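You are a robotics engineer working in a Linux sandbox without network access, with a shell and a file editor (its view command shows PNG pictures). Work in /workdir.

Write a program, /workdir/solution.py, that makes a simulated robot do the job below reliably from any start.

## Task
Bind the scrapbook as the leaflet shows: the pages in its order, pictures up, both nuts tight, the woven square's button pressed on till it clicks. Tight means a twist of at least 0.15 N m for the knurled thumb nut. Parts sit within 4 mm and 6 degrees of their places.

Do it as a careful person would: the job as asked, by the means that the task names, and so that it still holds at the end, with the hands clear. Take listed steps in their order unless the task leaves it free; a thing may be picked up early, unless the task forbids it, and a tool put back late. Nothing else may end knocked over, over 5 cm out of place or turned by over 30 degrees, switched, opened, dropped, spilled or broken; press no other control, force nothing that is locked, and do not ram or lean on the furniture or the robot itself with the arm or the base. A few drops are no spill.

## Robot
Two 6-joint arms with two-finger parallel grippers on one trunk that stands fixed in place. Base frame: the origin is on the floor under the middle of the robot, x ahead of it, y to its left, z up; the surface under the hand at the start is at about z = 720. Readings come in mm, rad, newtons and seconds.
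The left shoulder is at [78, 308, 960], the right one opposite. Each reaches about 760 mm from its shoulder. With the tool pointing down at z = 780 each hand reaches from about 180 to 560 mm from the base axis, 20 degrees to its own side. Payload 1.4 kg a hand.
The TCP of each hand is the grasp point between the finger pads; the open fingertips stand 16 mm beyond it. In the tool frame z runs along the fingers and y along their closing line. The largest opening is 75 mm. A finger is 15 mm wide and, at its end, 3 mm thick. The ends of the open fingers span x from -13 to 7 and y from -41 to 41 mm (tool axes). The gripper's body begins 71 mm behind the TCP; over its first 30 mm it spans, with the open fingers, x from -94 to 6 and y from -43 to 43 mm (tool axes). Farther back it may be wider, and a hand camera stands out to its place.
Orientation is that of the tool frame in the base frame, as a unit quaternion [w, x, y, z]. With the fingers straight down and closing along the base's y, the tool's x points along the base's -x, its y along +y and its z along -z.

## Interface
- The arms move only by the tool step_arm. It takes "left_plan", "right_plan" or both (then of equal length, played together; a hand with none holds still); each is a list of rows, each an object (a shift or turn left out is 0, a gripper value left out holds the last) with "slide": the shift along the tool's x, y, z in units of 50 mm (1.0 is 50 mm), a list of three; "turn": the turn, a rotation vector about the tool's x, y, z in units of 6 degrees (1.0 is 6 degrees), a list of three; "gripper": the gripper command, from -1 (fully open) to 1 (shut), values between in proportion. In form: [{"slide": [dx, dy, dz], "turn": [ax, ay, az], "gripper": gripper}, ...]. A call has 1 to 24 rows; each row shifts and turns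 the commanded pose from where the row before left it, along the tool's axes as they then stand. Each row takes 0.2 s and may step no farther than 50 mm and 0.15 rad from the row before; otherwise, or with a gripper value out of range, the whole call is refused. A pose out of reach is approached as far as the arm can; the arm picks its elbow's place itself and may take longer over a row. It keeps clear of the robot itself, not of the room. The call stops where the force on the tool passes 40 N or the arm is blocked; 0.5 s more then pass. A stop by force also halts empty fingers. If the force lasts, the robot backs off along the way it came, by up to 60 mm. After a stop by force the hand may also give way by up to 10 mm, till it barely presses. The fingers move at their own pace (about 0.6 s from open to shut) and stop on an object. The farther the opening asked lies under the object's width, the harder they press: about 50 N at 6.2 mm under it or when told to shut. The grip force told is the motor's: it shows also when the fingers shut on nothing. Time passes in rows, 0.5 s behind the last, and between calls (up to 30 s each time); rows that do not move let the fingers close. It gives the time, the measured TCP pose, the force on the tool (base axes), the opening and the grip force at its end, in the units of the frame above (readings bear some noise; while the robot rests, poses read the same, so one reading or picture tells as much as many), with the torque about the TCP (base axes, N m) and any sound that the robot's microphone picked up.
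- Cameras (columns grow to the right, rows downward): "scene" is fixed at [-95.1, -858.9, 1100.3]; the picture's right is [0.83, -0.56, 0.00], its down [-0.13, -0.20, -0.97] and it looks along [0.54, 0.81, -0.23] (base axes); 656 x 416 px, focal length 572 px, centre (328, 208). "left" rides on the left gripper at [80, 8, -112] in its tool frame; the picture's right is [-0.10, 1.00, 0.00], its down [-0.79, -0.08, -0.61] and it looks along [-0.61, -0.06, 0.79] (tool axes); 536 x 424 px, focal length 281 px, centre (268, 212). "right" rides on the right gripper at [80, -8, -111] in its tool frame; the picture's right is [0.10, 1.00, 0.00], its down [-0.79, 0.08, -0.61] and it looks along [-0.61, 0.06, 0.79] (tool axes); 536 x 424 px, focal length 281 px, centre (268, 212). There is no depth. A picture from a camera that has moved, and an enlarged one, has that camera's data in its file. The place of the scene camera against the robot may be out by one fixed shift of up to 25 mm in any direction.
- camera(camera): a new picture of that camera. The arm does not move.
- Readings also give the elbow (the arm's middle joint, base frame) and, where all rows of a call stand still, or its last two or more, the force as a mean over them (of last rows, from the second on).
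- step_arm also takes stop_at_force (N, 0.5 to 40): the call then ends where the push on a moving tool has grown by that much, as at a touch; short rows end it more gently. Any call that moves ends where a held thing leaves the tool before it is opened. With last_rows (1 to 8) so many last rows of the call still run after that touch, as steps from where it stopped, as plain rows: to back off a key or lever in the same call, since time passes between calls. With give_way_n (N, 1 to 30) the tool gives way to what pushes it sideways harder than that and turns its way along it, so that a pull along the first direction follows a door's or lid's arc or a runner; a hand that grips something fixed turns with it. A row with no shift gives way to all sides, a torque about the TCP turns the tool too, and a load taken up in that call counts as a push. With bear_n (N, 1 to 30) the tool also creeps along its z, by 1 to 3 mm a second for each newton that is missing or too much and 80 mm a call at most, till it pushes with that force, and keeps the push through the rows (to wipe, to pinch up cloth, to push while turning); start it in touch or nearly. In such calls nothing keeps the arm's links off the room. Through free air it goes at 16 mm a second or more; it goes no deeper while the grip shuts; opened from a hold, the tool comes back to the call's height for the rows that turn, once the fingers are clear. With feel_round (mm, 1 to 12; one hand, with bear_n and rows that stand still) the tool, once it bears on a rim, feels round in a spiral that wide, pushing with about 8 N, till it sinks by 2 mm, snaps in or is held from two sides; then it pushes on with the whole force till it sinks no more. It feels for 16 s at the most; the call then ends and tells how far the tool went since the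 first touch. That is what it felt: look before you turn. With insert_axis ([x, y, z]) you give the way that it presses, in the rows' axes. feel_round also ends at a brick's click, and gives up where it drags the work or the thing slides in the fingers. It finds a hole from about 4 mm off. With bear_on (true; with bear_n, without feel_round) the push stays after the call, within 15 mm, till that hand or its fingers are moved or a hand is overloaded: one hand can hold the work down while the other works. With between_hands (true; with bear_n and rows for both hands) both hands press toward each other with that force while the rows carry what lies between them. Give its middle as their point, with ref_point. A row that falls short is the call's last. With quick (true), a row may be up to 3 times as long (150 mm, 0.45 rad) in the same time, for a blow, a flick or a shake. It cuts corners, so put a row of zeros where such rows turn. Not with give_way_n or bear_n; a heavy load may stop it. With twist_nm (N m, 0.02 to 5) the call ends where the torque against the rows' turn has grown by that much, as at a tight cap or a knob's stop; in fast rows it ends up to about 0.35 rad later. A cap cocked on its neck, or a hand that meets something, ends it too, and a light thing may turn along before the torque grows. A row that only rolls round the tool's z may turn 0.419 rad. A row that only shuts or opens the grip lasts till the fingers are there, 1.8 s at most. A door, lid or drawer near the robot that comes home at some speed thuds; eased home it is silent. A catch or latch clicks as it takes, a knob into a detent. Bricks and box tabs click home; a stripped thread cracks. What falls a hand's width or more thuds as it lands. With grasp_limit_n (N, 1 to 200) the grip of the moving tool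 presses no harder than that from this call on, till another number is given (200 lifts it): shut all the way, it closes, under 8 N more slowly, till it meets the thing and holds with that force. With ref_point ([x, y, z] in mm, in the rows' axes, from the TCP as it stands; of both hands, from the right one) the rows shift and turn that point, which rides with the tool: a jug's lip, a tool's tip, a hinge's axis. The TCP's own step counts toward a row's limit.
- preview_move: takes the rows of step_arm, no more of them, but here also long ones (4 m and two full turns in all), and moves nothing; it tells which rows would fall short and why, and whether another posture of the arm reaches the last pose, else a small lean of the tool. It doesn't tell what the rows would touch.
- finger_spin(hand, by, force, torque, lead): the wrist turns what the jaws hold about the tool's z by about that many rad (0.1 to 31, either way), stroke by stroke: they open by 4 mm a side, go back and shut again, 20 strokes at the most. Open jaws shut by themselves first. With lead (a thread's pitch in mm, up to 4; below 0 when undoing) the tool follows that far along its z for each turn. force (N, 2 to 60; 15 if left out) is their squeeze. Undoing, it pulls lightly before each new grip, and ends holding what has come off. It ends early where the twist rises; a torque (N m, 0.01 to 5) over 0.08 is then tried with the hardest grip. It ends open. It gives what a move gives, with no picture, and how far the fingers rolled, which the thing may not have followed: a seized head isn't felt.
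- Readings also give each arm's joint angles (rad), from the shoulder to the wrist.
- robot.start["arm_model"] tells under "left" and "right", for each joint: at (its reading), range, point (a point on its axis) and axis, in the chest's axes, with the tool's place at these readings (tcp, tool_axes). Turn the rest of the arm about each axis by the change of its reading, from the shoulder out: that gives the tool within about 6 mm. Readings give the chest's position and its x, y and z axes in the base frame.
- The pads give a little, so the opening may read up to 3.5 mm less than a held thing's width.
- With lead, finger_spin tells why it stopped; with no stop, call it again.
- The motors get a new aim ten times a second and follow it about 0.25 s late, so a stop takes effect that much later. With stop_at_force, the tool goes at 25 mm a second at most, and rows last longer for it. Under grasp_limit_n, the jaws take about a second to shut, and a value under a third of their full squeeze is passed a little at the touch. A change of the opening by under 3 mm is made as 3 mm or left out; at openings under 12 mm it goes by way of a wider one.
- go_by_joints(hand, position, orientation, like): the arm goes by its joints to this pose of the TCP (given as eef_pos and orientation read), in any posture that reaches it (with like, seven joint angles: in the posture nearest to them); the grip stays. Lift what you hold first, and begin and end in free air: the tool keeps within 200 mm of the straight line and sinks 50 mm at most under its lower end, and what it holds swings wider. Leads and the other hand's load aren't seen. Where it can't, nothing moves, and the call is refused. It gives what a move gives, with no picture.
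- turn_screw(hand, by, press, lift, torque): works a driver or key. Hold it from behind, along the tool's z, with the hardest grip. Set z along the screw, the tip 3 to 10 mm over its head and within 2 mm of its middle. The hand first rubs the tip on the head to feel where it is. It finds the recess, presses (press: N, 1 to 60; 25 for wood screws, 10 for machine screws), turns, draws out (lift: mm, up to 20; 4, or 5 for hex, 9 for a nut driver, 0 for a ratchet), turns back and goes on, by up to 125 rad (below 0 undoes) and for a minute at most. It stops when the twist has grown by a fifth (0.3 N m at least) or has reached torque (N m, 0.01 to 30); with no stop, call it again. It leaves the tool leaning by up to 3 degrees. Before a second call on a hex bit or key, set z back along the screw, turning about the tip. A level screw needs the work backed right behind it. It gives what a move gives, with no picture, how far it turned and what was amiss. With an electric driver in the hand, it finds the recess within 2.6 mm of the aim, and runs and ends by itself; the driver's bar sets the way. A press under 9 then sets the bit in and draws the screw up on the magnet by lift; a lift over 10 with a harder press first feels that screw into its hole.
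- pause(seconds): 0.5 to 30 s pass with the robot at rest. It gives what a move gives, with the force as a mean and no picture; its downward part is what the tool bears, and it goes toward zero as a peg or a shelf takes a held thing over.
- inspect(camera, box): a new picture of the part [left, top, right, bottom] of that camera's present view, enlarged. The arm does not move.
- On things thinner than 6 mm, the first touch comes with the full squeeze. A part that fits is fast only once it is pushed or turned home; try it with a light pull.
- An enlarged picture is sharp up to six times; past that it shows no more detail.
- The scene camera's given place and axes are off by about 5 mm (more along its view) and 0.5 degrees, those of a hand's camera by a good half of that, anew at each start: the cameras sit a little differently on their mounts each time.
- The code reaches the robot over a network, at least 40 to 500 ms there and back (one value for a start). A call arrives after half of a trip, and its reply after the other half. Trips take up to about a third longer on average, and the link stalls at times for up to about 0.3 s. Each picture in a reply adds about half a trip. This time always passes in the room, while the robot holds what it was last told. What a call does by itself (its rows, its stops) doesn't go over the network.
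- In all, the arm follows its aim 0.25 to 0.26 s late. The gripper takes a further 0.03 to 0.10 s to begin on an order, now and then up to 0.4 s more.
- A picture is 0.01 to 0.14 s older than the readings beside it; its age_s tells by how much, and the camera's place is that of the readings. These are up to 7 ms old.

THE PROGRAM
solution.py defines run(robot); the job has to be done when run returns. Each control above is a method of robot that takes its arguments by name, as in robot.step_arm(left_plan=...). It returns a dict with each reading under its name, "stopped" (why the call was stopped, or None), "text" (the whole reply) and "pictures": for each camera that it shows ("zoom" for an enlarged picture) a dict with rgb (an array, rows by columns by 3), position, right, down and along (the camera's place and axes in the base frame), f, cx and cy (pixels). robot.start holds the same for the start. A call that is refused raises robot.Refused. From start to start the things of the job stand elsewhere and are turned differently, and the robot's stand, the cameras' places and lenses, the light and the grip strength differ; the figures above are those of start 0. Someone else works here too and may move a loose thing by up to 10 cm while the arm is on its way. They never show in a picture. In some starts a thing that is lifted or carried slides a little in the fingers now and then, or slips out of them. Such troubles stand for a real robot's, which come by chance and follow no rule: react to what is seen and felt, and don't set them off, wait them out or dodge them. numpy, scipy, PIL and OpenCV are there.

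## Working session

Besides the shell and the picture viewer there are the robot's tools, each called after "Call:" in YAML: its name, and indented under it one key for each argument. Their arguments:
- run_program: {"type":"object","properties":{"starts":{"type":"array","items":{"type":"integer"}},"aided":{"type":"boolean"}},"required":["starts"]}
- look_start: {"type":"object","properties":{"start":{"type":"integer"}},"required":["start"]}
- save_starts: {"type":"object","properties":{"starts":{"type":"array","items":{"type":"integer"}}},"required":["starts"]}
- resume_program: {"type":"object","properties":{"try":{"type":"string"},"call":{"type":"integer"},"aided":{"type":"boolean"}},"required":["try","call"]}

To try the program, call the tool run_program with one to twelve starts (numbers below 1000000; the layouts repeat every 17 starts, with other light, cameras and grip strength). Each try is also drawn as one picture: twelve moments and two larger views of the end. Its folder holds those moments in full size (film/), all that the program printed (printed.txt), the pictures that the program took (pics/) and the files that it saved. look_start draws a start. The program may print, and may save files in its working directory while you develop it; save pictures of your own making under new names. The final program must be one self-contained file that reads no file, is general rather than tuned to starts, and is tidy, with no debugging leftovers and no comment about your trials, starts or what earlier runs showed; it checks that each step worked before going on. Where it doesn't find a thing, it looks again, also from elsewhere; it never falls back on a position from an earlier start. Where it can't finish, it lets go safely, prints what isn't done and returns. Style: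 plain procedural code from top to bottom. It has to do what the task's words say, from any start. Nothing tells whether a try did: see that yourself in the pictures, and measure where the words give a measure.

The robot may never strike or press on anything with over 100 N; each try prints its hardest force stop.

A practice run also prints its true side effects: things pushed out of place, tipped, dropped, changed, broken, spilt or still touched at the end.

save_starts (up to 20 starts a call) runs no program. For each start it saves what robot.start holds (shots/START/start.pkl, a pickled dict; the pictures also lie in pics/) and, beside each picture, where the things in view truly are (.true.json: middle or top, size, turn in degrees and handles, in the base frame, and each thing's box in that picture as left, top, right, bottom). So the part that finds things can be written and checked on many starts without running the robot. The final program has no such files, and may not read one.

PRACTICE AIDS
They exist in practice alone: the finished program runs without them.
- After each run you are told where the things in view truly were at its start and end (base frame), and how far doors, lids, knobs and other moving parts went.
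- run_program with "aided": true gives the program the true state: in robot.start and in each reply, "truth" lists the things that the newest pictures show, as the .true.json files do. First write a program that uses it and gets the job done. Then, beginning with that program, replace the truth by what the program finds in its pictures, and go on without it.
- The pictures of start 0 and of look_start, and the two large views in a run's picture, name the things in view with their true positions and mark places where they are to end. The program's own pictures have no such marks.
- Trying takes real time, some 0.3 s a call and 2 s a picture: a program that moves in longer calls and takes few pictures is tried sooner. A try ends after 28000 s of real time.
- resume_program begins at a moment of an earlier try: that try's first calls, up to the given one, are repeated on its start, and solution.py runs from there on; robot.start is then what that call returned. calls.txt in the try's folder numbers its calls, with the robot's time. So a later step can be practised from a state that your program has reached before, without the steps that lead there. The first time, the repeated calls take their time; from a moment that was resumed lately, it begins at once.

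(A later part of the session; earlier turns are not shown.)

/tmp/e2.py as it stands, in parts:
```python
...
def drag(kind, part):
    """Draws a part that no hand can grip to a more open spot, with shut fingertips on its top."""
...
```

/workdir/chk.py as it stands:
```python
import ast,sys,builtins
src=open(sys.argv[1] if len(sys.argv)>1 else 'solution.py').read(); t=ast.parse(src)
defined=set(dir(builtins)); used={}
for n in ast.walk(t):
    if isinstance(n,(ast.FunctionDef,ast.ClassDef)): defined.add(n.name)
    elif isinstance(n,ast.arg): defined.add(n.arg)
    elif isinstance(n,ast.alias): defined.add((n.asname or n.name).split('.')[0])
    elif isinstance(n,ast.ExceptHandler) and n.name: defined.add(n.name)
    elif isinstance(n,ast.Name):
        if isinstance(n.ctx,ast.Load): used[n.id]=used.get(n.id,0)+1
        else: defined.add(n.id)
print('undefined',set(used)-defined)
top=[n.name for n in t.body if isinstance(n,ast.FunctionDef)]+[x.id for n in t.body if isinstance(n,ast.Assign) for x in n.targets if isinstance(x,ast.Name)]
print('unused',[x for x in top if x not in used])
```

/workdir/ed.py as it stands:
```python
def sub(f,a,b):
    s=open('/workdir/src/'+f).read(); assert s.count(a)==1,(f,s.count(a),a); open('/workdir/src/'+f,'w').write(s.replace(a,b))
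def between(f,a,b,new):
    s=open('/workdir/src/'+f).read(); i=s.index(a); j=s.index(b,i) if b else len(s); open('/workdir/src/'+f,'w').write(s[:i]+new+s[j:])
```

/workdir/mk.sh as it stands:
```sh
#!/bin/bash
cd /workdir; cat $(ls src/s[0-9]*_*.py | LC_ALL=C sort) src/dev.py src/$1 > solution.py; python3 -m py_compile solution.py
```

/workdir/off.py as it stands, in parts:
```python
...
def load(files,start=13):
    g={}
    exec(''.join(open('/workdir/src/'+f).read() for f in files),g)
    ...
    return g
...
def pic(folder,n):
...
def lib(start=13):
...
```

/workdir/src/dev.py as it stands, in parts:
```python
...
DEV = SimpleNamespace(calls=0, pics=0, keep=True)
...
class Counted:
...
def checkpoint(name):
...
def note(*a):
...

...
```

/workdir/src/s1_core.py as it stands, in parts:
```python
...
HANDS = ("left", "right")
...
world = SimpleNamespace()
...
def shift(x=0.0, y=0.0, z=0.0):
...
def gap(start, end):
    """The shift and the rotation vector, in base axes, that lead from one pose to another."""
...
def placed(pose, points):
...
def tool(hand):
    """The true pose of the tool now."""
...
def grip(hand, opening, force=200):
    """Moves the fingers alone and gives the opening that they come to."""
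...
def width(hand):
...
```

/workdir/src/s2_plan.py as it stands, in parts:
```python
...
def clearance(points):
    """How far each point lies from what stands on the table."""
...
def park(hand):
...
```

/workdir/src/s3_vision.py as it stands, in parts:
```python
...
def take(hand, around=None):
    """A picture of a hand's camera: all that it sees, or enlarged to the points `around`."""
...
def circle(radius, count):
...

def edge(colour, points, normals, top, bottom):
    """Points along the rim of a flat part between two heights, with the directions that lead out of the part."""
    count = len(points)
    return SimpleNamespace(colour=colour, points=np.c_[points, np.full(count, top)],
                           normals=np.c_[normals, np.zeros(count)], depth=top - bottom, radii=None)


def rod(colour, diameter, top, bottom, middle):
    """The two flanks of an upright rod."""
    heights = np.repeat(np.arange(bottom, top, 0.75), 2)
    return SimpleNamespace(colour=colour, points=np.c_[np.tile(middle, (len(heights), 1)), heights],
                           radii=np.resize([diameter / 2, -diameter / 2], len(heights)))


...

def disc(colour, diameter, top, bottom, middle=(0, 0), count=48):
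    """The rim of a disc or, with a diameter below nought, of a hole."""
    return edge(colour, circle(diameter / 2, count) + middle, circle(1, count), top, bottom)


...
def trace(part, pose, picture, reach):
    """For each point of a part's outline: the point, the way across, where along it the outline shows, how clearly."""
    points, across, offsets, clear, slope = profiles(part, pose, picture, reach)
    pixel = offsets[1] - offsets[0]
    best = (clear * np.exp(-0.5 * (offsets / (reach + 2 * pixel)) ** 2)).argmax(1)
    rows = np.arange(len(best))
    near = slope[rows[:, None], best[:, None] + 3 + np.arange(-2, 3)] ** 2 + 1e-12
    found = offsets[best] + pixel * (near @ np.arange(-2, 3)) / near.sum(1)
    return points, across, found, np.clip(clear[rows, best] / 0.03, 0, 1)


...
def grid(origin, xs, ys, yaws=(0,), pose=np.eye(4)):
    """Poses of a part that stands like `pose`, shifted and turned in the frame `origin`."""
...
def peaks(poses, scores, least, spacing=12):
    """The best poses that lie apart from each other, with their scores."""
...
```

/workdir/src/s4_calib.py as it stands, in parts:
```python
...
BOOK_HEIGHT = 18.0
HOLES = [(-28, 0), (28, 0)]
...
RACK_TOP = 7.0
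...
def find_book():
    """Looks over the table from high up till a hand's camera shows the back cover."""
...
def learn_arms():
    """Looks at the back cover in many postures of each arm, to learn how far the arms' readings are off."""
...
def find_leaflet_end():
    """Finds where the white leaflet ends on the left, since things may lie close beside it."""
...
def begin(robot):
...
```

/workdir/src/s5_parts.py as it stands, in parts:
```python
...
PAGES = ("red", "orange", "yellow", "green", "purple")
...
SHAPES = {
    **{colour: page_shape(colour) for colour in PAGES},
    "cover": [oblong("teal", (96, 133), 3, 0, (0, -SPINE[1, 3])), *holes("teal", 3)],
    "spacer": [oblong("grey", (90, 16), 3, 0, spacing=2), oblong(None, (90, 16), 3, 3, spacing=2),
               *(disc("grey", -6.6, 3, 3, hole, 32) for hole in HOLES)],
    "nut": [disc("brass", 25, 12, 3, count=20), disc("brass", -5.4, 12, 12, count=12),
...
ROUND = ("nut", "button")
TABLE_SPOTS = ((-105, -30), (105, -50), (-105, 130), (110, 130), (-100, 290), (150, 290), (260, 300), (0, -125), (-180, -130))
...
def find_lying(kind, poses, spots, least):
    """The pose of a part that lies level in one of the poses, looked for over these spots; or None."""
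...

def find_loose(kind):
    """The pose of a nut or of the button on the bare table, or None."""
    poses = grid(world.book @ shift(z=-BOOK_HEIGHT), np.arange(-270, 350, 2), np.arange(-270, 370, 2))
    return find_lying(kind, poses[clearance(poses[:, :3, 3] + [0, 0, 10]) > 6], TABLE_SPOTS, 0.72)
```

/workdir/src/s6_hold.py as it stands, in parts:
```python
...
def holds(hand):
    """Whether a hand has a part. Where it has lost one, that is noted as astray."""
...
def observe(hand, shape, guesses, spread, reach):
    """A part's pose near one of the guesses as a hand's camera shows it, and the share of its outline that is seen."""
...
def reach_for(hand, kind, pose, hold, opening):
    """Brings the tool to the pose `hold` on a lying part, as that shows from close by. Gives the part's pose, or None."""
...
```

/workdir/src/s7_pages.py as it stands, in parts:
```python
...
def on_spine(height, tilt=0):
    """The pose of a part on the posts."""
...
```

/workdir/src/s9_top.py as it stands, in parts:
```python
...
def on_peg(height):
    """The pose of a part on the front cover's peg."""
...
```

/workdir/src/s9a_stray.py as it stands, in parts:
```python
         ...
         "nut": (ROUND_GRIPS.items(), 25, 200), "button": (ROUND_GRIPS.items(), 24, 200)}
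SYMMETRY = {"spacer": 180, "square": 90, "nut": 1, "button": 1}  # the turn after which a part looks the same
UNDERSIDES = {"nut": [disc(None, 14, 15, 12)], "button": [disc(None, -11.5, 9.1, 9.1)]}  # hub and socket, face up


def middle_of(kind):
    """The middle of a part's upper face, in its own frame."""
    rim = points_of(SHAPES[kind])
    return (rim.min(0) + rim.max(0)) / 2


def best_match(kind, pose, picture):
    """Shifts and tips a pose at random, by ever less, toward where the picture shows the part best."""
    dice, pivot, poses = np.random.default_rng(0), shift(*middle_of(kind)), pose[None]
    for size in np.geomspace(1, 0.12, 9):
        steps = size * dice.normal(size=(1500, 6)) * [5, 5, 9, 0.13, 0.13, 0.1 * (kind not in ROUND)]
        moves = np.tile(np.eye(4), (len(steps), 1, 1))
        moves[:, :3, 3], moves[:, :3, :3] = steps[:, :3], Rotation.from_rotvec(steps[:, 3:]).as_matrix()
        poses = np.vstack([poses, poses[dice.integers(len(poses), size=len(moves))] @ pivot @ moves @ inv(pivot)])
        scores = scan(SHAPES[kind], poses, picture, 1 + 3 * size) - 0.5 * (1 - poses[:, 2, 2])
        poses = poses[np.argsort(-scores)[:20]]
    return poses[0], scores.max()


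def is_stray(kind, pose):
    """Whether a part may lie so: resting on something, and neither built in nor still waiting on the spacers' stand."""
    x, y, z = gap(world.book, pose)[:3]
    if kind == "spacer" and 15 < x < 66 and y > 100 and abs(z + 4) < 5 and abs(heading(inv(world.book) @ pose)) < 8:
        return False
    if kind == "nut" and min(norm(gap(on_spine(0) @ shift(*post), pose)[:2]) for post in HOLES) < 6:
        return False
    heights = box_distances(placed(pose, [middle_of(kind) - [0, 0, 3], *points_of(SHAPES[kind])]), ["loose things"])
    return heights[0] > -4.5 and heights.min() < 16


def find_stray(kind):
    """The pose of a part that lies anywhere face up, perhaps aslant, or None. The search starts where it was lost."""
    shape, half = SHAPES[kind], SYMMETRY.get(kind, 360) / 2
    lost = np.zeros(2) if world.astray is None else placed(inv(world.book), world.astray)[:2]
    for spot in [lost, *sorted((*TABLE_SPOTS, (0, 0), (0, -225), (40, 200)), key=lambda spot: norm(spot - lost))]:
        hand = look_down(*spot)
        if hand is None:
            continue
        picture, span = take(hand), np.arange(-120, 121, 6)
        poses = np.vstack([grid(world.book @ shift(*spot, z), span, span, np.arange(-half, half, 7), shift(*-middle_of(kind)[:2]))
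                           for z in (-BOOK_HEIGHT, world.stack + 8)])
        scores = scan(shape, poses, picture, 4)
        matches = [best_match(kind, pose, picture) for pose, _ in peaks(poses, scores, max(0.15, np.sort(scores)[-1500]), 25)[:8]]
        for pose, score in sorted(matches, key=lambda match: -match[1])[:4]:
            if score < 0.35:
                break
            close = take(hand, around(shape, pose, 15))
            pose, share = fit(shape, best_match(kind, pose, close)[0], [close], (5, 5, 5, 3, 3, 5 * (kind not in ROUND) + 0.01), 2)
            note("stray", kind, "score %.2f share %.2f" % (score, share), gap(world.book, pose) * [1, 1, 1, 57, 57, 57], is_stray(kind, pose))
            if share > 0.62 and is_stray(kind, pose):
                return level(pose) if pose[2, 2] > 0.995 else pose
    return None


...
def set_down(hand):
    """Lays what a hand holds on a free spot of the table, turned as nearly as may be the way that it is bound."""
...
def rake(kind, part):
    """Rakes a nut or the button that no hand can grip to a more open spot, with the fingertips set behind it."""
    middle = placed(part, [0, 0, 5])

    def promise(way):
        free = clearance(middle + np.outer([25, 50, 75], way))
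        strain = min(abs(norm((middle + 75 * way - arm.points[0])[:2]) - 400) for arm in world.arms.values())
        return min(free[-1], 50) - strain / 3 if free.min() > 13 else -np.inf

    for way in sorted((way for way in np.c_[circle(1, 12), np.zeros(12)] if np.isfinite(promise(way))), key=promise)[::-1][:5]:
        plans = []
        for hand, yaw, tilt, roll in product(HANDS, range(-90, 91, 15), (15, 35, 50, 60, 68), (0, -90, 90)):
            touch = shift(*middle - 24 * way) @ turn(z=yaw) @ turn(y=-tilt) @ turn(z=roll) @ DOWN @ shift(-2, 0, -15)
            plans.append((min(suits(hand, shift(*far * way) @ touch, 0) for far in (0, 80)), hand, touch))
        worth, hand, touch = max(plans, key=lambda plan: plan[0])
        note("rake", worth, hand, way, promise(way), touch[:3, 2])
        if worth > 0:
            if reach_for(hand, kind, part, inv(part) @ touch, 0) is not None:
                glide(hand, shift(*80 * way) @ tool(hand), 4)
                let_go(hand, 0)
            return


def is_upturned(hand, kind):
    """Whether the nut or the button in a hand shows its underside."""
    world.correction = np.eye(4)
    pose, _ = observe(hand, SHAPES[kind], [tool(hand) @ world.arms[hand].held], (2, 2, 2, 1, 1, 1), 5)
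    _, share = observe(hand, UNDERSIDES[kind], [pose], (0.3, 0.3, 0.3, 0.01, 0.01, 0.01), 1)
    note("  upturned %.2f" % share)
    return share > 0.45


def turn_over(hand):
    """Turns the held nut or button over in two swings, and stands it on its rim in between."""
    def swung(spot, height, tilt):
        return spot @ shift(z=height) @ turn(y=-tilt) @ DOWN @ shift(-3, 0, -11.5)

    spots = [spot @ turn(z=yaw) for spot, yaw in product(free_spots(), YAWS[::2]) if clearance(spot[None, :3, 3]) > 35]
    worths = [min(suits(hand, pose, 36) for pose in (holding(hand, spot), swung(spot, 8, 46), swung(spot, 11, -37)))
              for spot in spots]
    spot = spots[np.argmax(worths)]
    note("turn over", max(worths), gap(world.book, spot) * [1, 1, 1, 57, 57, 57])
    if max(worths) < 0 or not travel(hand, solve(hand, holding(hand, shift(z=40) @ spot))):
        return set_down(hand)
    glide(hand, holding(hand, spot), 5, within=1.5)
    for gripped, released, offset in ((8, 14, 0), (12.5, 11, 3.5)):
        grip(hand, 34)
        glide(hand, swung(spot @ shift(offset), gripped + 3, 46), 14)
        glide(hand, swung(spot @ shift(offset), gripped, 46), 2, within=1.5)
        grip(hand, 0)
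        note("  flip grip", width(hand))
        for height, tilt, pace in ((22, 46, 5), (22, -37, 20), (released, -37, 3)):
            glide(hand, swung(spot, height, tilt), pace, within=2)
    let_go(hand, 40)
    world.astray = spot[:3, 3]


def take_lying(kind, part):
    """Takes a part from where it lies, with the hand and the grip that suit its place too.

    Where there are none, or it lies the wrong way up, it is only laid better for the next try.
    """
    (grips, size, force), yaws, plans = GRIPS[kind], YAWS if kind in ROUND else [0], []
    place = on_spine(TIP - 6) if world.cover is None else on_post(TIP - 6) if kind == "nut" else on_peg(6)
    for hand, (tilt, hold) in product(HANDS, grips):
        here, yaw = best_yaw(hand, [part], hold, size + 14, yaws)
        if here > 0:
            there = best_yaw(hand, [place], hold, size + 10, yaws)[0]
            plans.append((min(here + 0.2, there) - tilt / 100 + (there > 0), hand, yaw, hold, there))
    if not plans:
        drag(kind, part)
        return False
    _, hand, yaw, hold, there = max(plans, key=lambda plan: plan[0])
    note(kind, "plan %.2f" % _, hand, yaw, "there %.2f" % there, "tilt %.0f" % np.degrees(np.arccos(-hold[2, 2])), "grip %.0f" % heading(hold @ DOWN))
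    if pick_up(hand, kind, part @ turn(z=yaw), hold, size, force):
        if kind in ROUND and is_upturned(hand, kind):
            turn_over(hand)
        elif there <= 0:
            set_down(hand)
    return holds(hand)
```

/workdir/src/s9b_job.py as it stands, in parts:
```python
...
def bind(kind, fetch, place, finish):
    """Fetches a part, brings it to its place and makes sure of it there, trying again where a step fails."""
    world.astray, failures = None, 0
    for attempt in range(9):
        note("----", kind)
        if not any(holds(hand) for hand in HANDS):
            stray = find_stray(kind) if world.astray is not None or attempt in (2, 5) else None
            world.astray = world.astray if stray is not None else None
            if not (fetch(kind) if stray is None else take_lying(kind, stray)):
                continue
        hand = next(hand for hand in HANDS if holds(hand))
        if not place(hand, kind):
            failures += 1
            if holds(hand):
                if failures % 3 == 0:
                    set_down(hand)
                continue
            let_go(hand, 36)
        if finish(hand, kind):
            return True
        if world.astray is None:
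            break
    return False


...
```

```bash
cd /workdir; cat > /tmp/e5.py <<'EOF'
from ed import *
sub('s3_vision.py','''def edge(colour, points, normals, top, bottom):
    """Points along the rim of a flat part between two heights, with the directions that lead out of the part."""
    count = len(points)
    return SimpleNamespace(colour=colour, points=np.c_[points, np.full(count, top)],
''','''def edge(colour, points, normals, top, bottom, contrast=0.03):
    """Points along the rim of a flat part between two heights, with the directions that lead out of the part."""
    count = len(points)
    return SimpleNamespace(colour=colour, points=np.c_[points, np.full(count, top)], contrast=contrast,
''')
sub('s3_vision.py','''len(heights), 1)), heights],
''','''len(heights), 1)), heights], contrast=0.03,
''')
sub('s3_vision.py','''middle=(0, 0), count=48):''','''middle=(0, 0), count=48, contrast=0.03):''')
sub('s3_vision.py','''circle(1, count), top, bottom)''','''circle(1, count), top, bottom, contrast)''')
sub('s3_vision.py','clear[rows, best] / 0.03','clear[rows, best] / part.contrast')
between('s9a_stray.py','UNDERSIDES =','\n\ndef middle_of','''UPTURNED = {"nut": [SHAPES["nut"][0], *SHAPES["nut"][2:4], disc(None, -6, 15, 15, count=40), disc(None, 14, 15, 12, count=24)],
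            "button": [*SHAPES["button"], disc(None, -12, 9.1, 9.1, contrast=0.12)]}  # with hub or socket on top
''')
between('s9a_stray.py','''    pose, _ = observe(hand, SHAPES[kind], [tool(hand)''','\n\ndef turn_over','''    guess = tool(hand) @ world.arms[hand].held
    upright, upturned = (observe(hand, shapes[kind], [guess], (2, 2, 2, 1, 1, 1), 5)[1] for shapes in (SHAPES, UPTURNED))
    note("  upright %.2f upturned %.2f" % (upright, upturned))
    return upturned > max(upright - 0.04, 0.65)
''')
sub('s9a_stray.py','''    if not plans:
        drag(kind, part)
        return False''','''    if not plans:
        if kind in ROUND:
            rake(kind, part)
        return False''')
sub('s9a_stray.py','''            if reach_for(hand, kind, part, inv(part) @ touch, 0) is not None:
''','''            world.astray = middle + 50 * way
            if reach_for(hand, kind, part, inv(part) @ touch, 0) is not None:
''')
sub('s9a_stray.py','SYMMETRY = {"spacer": 180, "square": 90, "nut": 1, "button": 1}','SYMMETRY = {"spacer": 180, "square": 90}')
sub('s9a_stray.py','0.1 * (kind not in ROUND)]','0.1]')
sub('s9a_stray.py','(5, 5, 5, 3, 3, 5 * (kind not in ROUND) + 0.01)','(5, 5, 5, 3, 3, 5)')
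sub('s9a_stray.py','''    if kind == "nut" and min(norm(gap(on_spine(0) @ shift(*post), pose)[:2]) for post in HOLES) < 6:
        return False
''','')
between('s9a_stray.py','''    """The pose of a part that lies anywhere face up''','''        hand = look_down''','''    """The pose of a flat part that lies anywhere face up, perhaps aslant, or None."""
    shape, half = SHAPES[kind], SYMMETRY.get(kind, 360) / 2
    for spot in likeliest_first([(0, 0), (0, -225), (40, 200), *TABLE_SPOTS]):
''')
between('s9a_stray.py','''        matches = [best_match''','''            close = take(''','''        seeds = peaks(poses, scores, np.sort(scores)[-1500] - 1e-6, 25)[:8]
        poses, scores = map(np.array, zip(*(best_match(kind, pose, picture) for pose, _ in seeds)))
        for pose, score in peaks(poses, scores, 0.4)[:4]:
''')
between('s5_parts.py','def find_loose(',None,'''def likeliest_first(spots):
    """Spots to look at: where a part was lost, that spot and then the nearest."""
    if world.astray is None:
        return spots
    lost = placed(inv(world.book), world.astray)[:2]
    return [lost, *sorted(spots, key=lambda spot: norm(spot - lost))]


def find_loose(kind):
    """The pose of a nut or of the button on the table or, once it was lost, also on the book or the rack; or None."""
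    poses = [grid(world.book @ shift(z=-BOOK_HEIGHT), np.arange(-270, 350, 2), np.arange(-270, 370, 2))]
    if world.astray is not None:
        poses += [grid(world.book @ shift(z=world.stack + 1), np.arange(-44, 45, 2), np.arange(-62, 63, 2)), on_peg(8)[None],
                  grid(world.book @ shift(0, -225, RACK_TOP), np.arange(-116, 125, 2), np.arange(-54, 55, 2))]
    poses = np.vstack(poses)
    poses = poses[clearance(poses[:, :3, 3] + [0, 0, 10]) > 6]
    return find_lying(kind, poses, likeliest_first(TABLE_SPOTS), 0.73 if kind == "nut" else 0.63)


''')
sub('s9b_job.py','''            stray = find_stray(kind) if world.astray is not None or attempt in (2, 5) else None
            world.astray = world.astray if stray is not None else None
''','''            missing = world.astray is not None or attempt in (2, 5)
            stray = find_stray(kind) if missing and kind not in ROUND else None
''')
EOF
PYTHONPATH=. python3 /tmp/e5.py
cat > src/t_drop.py <<'EOF'
import re
START = int(re.search(r'start(\d+)', os.getcwd()).group(1))
DICE = np.random.default_rng(START)
DEV.slip = None
_send2 = send
def send(hand, aims, opening=None, **options):
    if DEV.slip is None or world.arms[hand].load is None or opening is not None:
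        return _send2(hand, aims, opening, **options)
    if len(aims) < DEV.slip:
        DEV.slip -= len(aims)
        return _send2(hand, aims, opening, **options)
    n, DEV.slip = DEV.slip, None
    _send2(hand, aims[:n], **options)
    note('SLIP at', placed(inv(world.book), tool(hand)[:3, 3]))
    grip(hand, width(hand) + 9); world.robot.pause(seconds=1); grip(hand, 0)
    return False
_find_stray = find_stray
def find_stray(kind):
    pose = _find_stray(kind)
    note('TRUTH', [(placed(inv(world.book), t['centre']).round(), t['yaw'], t['tilt']) for t in DEV.truth or [] if kind in t['name']], None if pose is None else placed(inv(world.book) @ pose, middle_of(kind)).round())
    return pose
def run(robot):
    DEV.keep = False; begin(Counted(robot))
    find_book(); learn_arms(); DEV.keep = True; find_leaflet_end(); checkpoint('00cal')
    steps = []
    for colour in PAGES[:2]:
        steps += [(colour, take_page, place_page, joins_pile), ("spacer", take_spacer, place_flat, joins_pile)]
    for n, s in enumerate(steps):
        DEV.slip = int(DICE.integers(10, 70) if s[0] == 'spacer' else DICE.integers(45, 110)) if n or START % 2 else None
        ok = bind(*s); print(s[0], ok, 't %.0f' % world.reading['time'], 'slip left', DEV.slip)
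        checkpoint('%02d%s' % (n + 1, s[0]))
        if not ok: break
    DEV.slip = None
    for hand in HANDS:
        if holds(hand): set_down(hand)
    for hand in HANDS: park(hand)
EOF
./mk.sh t_drop.py; python3 chk.py; cat > an33.py <<'EOF'
from off import *
import glob,re
g=lib(0); globals().update(g); w=g['world']
def test(f,n,kind):
    p=pic(f,n); shape,pose,poses,spread,reach,res=pickle.load(open('%s/f%03d.pkl'%(f,n),'rb')); p.pose=poses[0]
    g['close_up']=lambda *a:p
    a,b=(g['observe']('left',S[kind],[res[0]],(2,2,2,1,1,1),5)[1] for S in (SHAPES,UPTURNED))
    return round(b-a,2),round(a,2),round(b,2),f[-7:],n
for want,ups in (('nut',[('034_start132',220),('035_start0',141),('035_start13',86)]),('button',[('035_start13',50),('035_start13',51)])):
  for f,n in ups: print('UP',want,*test('runs/'+f,n,want))
out=[test('runs/035_start0',68,'button'),test('runs/035_start0',129,'button'),test('runs/035_start13',43,'button'),test('runs/035_start13',57,'button')]
for f in sorted(glob.glob('runs/03[24]_*')):
    first=False
    for l in open(f+'/notes.txt'):
        t=l.split()
        if '----' in l: kind=t[3]; first=True
        if (' seen ' in l and first) and kind=='button':
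            first=False; out.append(test(f,int(t[1][1:]),kind))
[print('  ',*o) for o in sorted(out,key=lambda o:-o[0])[:4]]
EOF
python3 an33.py
```

```text
undefined set()
unused ['resume']
UP nut 0.1 0.72 0.82 tart132 220
UP nut 0.16 0.71 0.87 _start0 141
UP nut 0.16 0.72 0.88 start13 86
UP button 0.05 0.83 0.88 start13 50
UP button -0.01 0.79 0.79 start13 51
   -0.19 0.69 0.49 tart116 410
   -0.23 0.7 0.47 _start0 129
   -0.26 0.73 0.47 start13 57
   -0.26 0.73 0.46 tart119 264
```

```bash
cd /workdir && ls && wc -l src/*.py && cat mk.sh
```

```text
__pycache__
an1.py
an10.py
an11.py
an12.py
an13.py
an14.py
an15.py
an16.py
an17.py
an18.py
an19.py
an2.py
an20.py
an21.py
an22.py
an23.py
an24.py
an25.py
an26.py
an27.py
an28.py
an29.py
an3.py
an30.py
an31.py
an32.py
an33.py
an4.py
an5.py
an6.py
an7.py
an8.py
an9.py
base.py
chk.py
cks.txt
dips.py
ed.py
kin.py
mk.sh
mont.py
obs1.pkl
off.py
pics
plot.py
runs
search1.py
search2.py
search3.py
shots
solution.py
src
src_bak_0131
src_bak_034
src_bak_0350
start0
t1.py
t2.py
v1.py
v2.py
x1.py
x10.py
x11.py
x12.py
x13.py
x14.py
x15.py
x16.py
x17.py
x18.py
x19.py
x2.py
x3.py
x4.py
x5.py
x6.py
x7.py
x8.py
x9.py
    59 src/dev.py
   299 src/s1_core.py
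   210 src/s2_plan.py
   258 src/s3_vision.py
   149 src/s4_calib.py
   105 src/s5_parts.py
   238 src/s6_hold.py
   232 src/s7_pages.py
   137 src/s8_nuts.py
    71 src/s9_top.py
   171 src/s9a_stray.py
    48 src/s9b_job.py
    15 src/t_cal.py
     4 src/t_cover.py
    20 src/t_drift.py
    36 src/t_drop.py
    24 src/t_flip.py
    11 src/t_full.py
    12 src/t_motion.py
    92 src/t_nut.py
    10 src/t_page.py
    34 src/t_push.py
  2235 total
#!/bin/bash
cd /workdir; cat $(ls src/s[0-9]*_*.py | LC_ALL=C sort) src/dev.py src/$1 > solution.py; python3 -m py_compile solution.py
```

```bash
cd /workdir && cat src/s9a_stray.py
```

```text
# ---------------------------------------------------------------- parts that lie somewhere

def pinches(spot, below, yaws):
    return [(tilt, spot @ turn(z=yaw) @ pinch(tilt, below)) for tilt, yaw in product(TILTS, yaws)]


# the ways to grip a part from above, its size between the fingers, and their force
GRIPS = {**dict.fromkeys(PAGES, (pinches(shift(0, -40, 2), 2.5, (-90, 90)), 66, 200)),
         "spacer": (pinches(np.eye(4), 2.5, (0, 180)), 16, 20),
         "cover": (pinches(PEG, -1.5, (0, -90, 90, 180)), 8, 200),
         "square": (pinches(np.eye(4), 2.5, (0, -90, 90)), 54, 6),
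         "nut": (ROUND_GRIPS.items(), 25, 200), "button": (ROUND_GRIPS.items(), 24, 200)}
SYMMETRY = {"spacer": 180, "square": 90}  # the turn after which a part looks the same
UPTURNED = {"nut": [SHAPES["nut"][0], *SHAPES["nut"][2:4], disc(None, -6, 15, 15, count=40), disc(None, 14, 15, 12, count=24)],
            "button": [*SHAPES["button"], disc(None, -12, 9.1, 9.1, contrast=0.12)]}  # with hub or socket on top


def middle_of(kind):
    """The middle of a part's upper face, in its own frame."""
    rim = points_of(SHAPES[kind])
    return (rim.min(0) + rim.max(0)) / 2


def best_match(kind, pose, picture):
    """Shifts and tips a pose at random, by ever less, toward where the picture shows the part best."""
    dice, pivot, poses = np.random.default_rng(0), shift(*middle_of(kind)), pose[None]
    for size in np.geomspace(1, 0.12, 9):
        steps = size * dice.normal(size=(1500, 6)) * [5, 5, 9, 0.13, 0.13, 0.1]
        moves = np.tile(np.eye(4), (len(steps), 1, 1))
        moves[:, :3, 3], moves[:, :3, :3] = steps[:, :3], Rotation.from_rotvec(steps[:, 3:]).as_matrix()
        poses = np.vstack([poses, poses[dice.integers(len(poses), size=len(moves))] @ pivot @ moves @ inv(pivot)])
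        scores = scan(SHAPES[kind], poses, picture, 1 + 3 * size) - 0.5 * (1 - poses[:, 2, 2])
        poses = poses[np.argsort(-scores)[:20]]
    return poses[0], scores.max()


def is_stray(kind, pose):
    """Whether a part may lie so: resting on something, and neither built in nor still waiting on the spacers' stand."""
    x, y, z = gap(world.book, pose)[:3]
    if kind == "spacer" and 15 < x < 66 and y > 100 and abs(z + 4) < 5 and abs(heading(inv(world.book) @ pose)) < 8:
        return False
    heights = box_distances(placed(pose, [middle_of(kind) - [0, 0, 3], *points_of(SHAPES[kind])]), ["loose things"])
    return heights[0] > -4.5 and heights.min() < 16


def find_stray(kind):
    """The pose of a flat part that lies anywhere face up, perhaps aslant, or None."""
    shape, half = SHAPES[kind], SYMMETRY.get(kind, 360) / 2
    for spot in likeliest_first([(0, 0), (0, -225), (40, 200), *TABLE_SPOTS]):
        hand = look_down(*spot)
        if hand is None:
            continue
        picture, span = take(hand), np.arange(-120, 121, 6)
        poses = np.vstack([grid(world.book @ shift(*spot, z), span, span, np.arange(-half, half, 7), shift(*-middle_of(kind)[:2]))
                           for z in (-BOOK_HEIGHT, world.stack + 8)])
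        scores = scan(shape, poses, picture, 4)
        seeds = peaks(poses, scores, np.sort(scores)[-1500] - 1e-6, 25)[:8]
        poses, scores = map(np.array, zip(*(best_match(kind, pose, picture) for pose, _ in seeds)))
        for pose, score in peaks(poses, scores, 0.4)[:4]:
            close = take(hand, around(shape, pose, 15))
            pose, share = fit(shape, best_match(kind, pose, close)[0], [close], (5, 5, 5, 3, 3, 5), 2)
            note("stray", kind, "score %.2f share %.2f" % (score, share), gap(world.book, pose) * [1, 1, 1, 57, 57, 57], is_stray(kind, pose))
            if share > 0.62 and is_stray(kind, pose):
                return level(pose) if pose[2, 2] > 0.995 else pose
    return None


def free_spots():
    return [world.book @ shift(x, y, -BOOK_HEIGHT) for y, x in product((-40, 40, 120, -115, 200), (-112, 100, -80, 0))]


def set_down(hand):
    """Lays what a hand holds on a free spot of the table, turned as nearly as may be the way that it is bound."""
    arm = world.arms[hand]
    middle = placed(inv(arm.held), arm.load.mean(0))
    lie = shift(-middle[0], -middle[1], 1) @ (np.eye(4) if from_above(hand) else shift(z=5) @ turn(x=-PAGE_TILT))
    for yaw, spot in product(sorted(range(-180, 180, 20), key=abs), free_spots()):
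        goal = holding(hand, spot @ turn(z=yaw) @ lie)
        if suits(hand, goal, width(hand) + 14) > 0.2 and clearance(placed(goal, arm.load)).min() > 5:
            if travel(hand, solve(hand, shift(z=40) @ goal)):
                glide(hand, goal, 5)
                break
    world.astray = placed(tool(hand), arm.load.mean(0))
    let_go(hand, width(hand) + 14, 4)
    glide(hand, within_reach(hand, tool(hand) @ shift(z=-60)), 7)


def rake(kind, part):
    """Rakes a nut or the button that no hand can grip to a more open spot, with the fingertips set behind it."""
    middle = placed(part, [0, 0, 5])

    def promise(way):
        free = clearance(middle + np.outer([25, 50, 75], way))
        strain = min(abs(norm((middle + 75 * way - arm.points[0])[:2]) - 400) for arm in world.arms.values())
        return min(free[-1], 50) - strain / 3 if free.min() > 13 else -np.inf

    for way in sorted((way for way in np.c_[circle(1, 12), np.zeros(12)] if np.isfinite(promise(way))), key=promise)[::-1][:5]:
        plans = []
        for hand, yaw, tilt, roll in product(HANDS, range(-90, 91, 15), (15, 35, 50, 60, 68), (0, -90, 90)):
            touch = shift(*middle - 24 * way) @ turn(z=yaw) @ turn(y=-tilt) @ turn(z=roll) @ DOWN @ shift(-2, 0, -15)
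            plans.append((min(suits(hand, shift(*far * way) @ touch, 0) for far in (0, 80)), hand, touch))
        worth, hand, touch = max(plans, key=lambda plan: plan[0])
        note("rake", worth, hand, way, promise(way), touch[:3, 2])
        if worth > 0:
            world.astray = middle + 50 * way
            if reach_for(hand, kind, part, inv(part) @ touch, 0) is not None:
                glide(hand, shift(*80 * way) @ tool(hand), 4)
                let_go(hand, 0)
            return


def is_upturned(hand, kind):
    """Whether the nut or the button in a hand shows its underside."""
    world.correction = np.eye(4)
    guess = tool(hand) @ world.arms[hand].held
    upright, upturned = (observe(hand, shapes[kind], [guess], (2, 2, 2, 1, 1, 1), 5)[1] for shapes in (SHAPES, UPTURNED))
    note("  upright %.2f upturned %.2f" % (upright, upturned))
    return upturned > max(upright - 0.04, 0.65)


def turn_over(hand):
    """Turns the held nut or button over in two swings, and stands it on its rim in between."""
    def swung(spot, height, tilt):
        return spot @ shift(z=height) @ turn(y=-tilt) @ DOWN @ shift(-3, 0, -11.5)

    spots = [spot @ turn(z=yaw) for spot, yaw in product(free_spots(), YAWS[::2]) if clearance(spot[None, :3, 3]) > 35]
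    worths = [min(suits(hand, pose, 36) for pose in (holding(hand, spot), swung(spot, 8, 46), swung(spot, 11, -37)))
              for spot in spots]
    spot = spots[np.argmax(worths)]
    note("turn over", max(worths), gap(world.book, spot) * [1, 1, 1, 57, 57, 57])
    if max(worths) < 0 or not travel(hand, solve(hand, holding(hand, shift(z=40) @ spot))):
        return set_down(hand)
    glide(hand, holding(hand, spot), 5, within=1.5)
    for gripped, released, offset in ((8, 14, 0), (12.5, 11, 3.5)):
        grip(hand, 34)
        glide(hand, swung(spot @ shift(offset), gripped + 3, 46), 14)
        glide(hand, swung(spot @ shift(offset), gripped, 46), 2, within=1.5)
        grip(hand, 0)
        note("  flip grip", width(hand))
        for height, tilt, pace in ((22, 46, 5), (22, -37, 20), (released, -37, 3)):
            glide(hand, swung(spot, height, tilt), pace, within=2)
    let_go(hand, 40)
    world.astray = spot[:3, 3]


def take_lying(kind, part):
    """Takes a part from where it lies, with the hand and the grip that suit its place too.

    Where there are none, or it lies the wrong way up, it is only laid better for the next try.
    """
    (grips, size, force), yaws, plans = GRIPS[kind], YAWS if kind in ROUND else [0], []
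    place = on_spine(TIP - 6) if world.cover is None else on_post(TIP - 6) if kind == "nut" else on_peg(6)
    for hand, (tilt, hold) in product(HANDS, grips):
        here, yaw = best_yaw(hand, [part], hold, size + 14, yaws)
        if here > 0:
            there = best_yaw(hand, [place], hold, size + 10, yaws)[0]
            plans.append((min(here + 0.2, there) - tilt / 100 + (there > 0), hand, yaw, hold, there))
    if not plans:
        if kind in ROUND:
            rake(kind, part)
        return False
    _, hand, yaw, hold, there = max(plans, key=lambda plan: plan[0])
    note(kind, "plan %.2f" % _, hand, yaw, "there %.2f" % there, "tilt %.0f" % np.degrees(np.arccos(-hold[2, 2])), "grip %.0f" % heading(hold @ DOWN))
    if pick_up(hand, kind, part @ turn(z=yaw), hold, size, force):
        if kind in ROUND and is_upturned(hand, kind):
            turn_over(hand)
        elif there <= 0:
            set_down(hand)
    return holds(hand)
```

```bash
cd /workdir && cat src/s9b_job.py && cat src/t_drop.py && cat src/t_full.py && cat src/dev.py
```

```text
# ---------------------------------------------------------------- the job

def bind(kind, fetch, place, finish):
    """Fetches a part, brings it to its place and makes sure of it there, trying again where a step fails."""
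    world.astray, failures = None, 0
    for attempt in range(9):
        note("----", kind)
        if not any(holds(hand) for hand in HANDS):
            missing = world.astray is not None or attempt in (2, 5)
            stray = find_stray(kind) if missing and kind not in ROUND else None
            if not (fetch(kind) if stray is None else take_lying(kind, stray)):
                continue
        hand = next(hand for hand in HANDS if holds(hand))
        if not place(hand, kind):
            failures += 1
            if holds(hand):
                if failures % 3 == 0:
                    set_down(hand)
                continue
            let_go(hand, 36)
        if finish(hand, kind):
            return True
        if world.astray is None:
            break
    return False


def run(robot):
    steps = []
    for colour in PAGES:
        steps += [(colour, take_page, place_page, joins_pile), ("spacer", take_spacer, place_flat, joins_pile)]
    steps += [("cover", take_cover, place_flat, joins_pile), *[("nut", take_round, place_nut, screw_down)] * 2,
              ("square", take_square, place_square, square_sits), ("button", take_round, place_button, button_sits)]
    begin(robot)
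    try:
        if find_book() and learn_arms():
            find_leaflet_end()
            while steps and bind(*steps[0]):
                steps.pop(0)
    except robot.Refused as refusal:
        print("The robot refused a move:", refusal)
    for hand in HANDS:
        if holds(hand):
            set_down(hand)
    for hand in HANDS:
        park(hand)
    names = [kind + " page" * (kind in PAGES) for kind, *_ in steps]
    print("Not done: " + ", ".join(names) + "." if steps else "The scrapbook is bound.")
import re
START = int(re.search(r'start(\d+)', os.getcwd()).group(1))
DICE = np.random.default_rng(START)
DEV.slip = None
_send2 = send
def send(hand, aims, opening=None, **options):
    if DEV.slip is None or world.arms[hand].load is None or opening is not None:
        return _send2(hand, aims, opening, **options)
    if len(aims) < DEV.slip:
        DEV.slip -= len(aims)
        return _send2(hand, aims, opening, **options)
    n, DEV.slip = DEV.slip, None
    _send2(hand, aims[:n], **options)
    note('SLIP at', placed(inv(world.book), tool(hand)[:3, 3]))
    grip(hand, width(hand) + 9); world.robot.pause(seconds=1); grip(hand, 0)
    return False
_find_stray = find_stray
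def find_stray(kind):
    pose = _find_stray(kind)
    note('TRUTH', [(placed(inv(world.book), t['centre']).round(), t['yaw'], t['tilt']) for t in DEV.truth or [] if kind in t['name']], None if pose is None else placed(inv(world.book) @ pose, middle_of(kind)).round())
    return pose
def run(robot):
    DEV.keep = False; begin(Counted(robot))
    find_book(); learn_arms(); DEV.keep = True; find_leaflet_end(); checkpoint('00cal')
    steps = []
    for colour in PAGES[:2]:
        steps += [(colour, take_page, place_page, joins_pile), ("spacer", take_spacer, place_flat, joins_pile)]
    for n, s in enumerate(steps):
        DEV.slip = int(DICE.integers(10, 70) if s[0] == 'spacer' else DICE.integers(45, 110)) if n or START % 2 else None
        ok = bind(*s); print(s[0], ok, 't %.0f' % world.reading['time'], 'slip left', DEV.slip)
        checkpoint('%02d%s' % (n + 1, s[0]))
        if not ok: break
    DEV.slip = None
    for hand in HANDS:
        if holds(hand): set_down(hand)
    for hand in HANDS: park(hand)
_bind, _run, _find_leaflet_end = bind, run, find_leaflet_end
def bind(kind, *a):
    ok = _bind(kind, *a); DEV.step = getattr(DEV, 'step', 0) + 1
    checkpoint('%02d%s' % (DEV.step, kind))
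    return ok
def find_leaflet_end():
    DEV.keep = True; _find_leaflet_end(); checkpoint('00cal')
def run(robot):
    DEV.keep = False
    _run(Counted(robot))
    print('t %.0f' % world.reading['time'], 'calls', DEV.calls)
# ---- development hooks (not part of the final program)
import pickle, os, time as _time
np.set_printoptions(precision=2, suppress=True, linewidth=200)
DEV = SimpleNamespace(calls=0, pics=0, keep=True)
_take = take
def take(hand, around=None):
    p = _take(hand, around); DEV.pics += 1; p.n = DEV.pics
    if DEV.keep:
        cv2.imwrite('p%03d.png' % p.n, np.uint8(np.clip(p.rgb, 0, 255))[..., ::-1])
        pickle.dump(dict({k: v for k, v in vars(p).items() if k not in ('rgb', 'open')}, open=np.packbits(p.open > .5), shape=p.open.shape,
                         reading={k: v for k, v in world.reading.items() if k not in ('pictures', 'text', 'arm_model')}, truth=DEV.truth), open('p%03d.pkl' % p.n, 'wb'))
    return p
class Counted:
    def __init__(s, r): s._r = r; s.start = r.start; s.Refused = r.Refused; DEV.truth = r.start.get('truth')
    def __getattr__(s, k):
        f = getattr(s._r, k)
        def g(**kw):
            DEV.calls += 1; o = f(**kw)
            if 'truth' in o and k in ('camera', 'inspect'): DEV.truth = o['truth']
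            return o
        return g
_fit = fit
def fit(shape, pose, pictures, spread, reach):
    out = _fit(shape, pose, pictures, spread, reach)
    if DEV.keep and hasattr(pictures[0], 'n'):
        pickle.dump((shape, pose, [p.pose for p in pictures], spread, reach, out), open('f%03d.pkl' % pictures[0].n, 'wb'))
    return out
_calibrate = calibrate
def calibrate(s):
    world.sightings = s; _calibrate(s)
DEV.log = []
_send = send
def send(hand, aims, opening=None, **options):
    ok = _send(hand, aims, opening, **options); r = world.reading; q = motor_angles(hand)
    if ok: DEV.log.append((hand, world.arms[hand].aim.copy(), q, jacobian(hand, q)[1], r[hand + '_contact_force'], r[hand + '_torque'], r['time']))
    return ok
def checkpoint(name):
    d = {k: v for k, v in vars(world).items() if k != 'robot'}
    pickle.dump((d, world.robot.start, DEV.calls, DEV.pics), open('ck_%s.pkl' % name, 'wb'))
    pickle.dump(DEV.log, open('log.pkl', 'wb'))
    note('checkpoint', name, 'call', DEV.calls)
def restore(robot, path):
    d, start, DEV.calls, DEV.pics = pickle.load(open(path, 'rb'))
    vars(world).update(d); world.robot = Counted(robot); world.robot.start = start
def note(*a):
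    with open('notes.txt', 'a') as f: print('%4.0f p%03d' % (world.reading['time'], DEV.pics), *a, file=f)

def resume(robot):
    import glob
    now = robot.start
    best = None
    for line in open('/workdir/cks.txt'):
        path = line.strip()
        d = pickle.load(open(path, 'rb'))[0]['reading']
        cost = abs(d['time'] - now['time']) / 50 + sum(norm(np.subtract(d[h + '_eef_pos'], now[h + '_eef_pos'])) for h in HANDS)
        if not best or cost < best[0]: best = cost, path
    print('resume', best, now['time'])
    restore(robot, best[1])
    return best[1]
```

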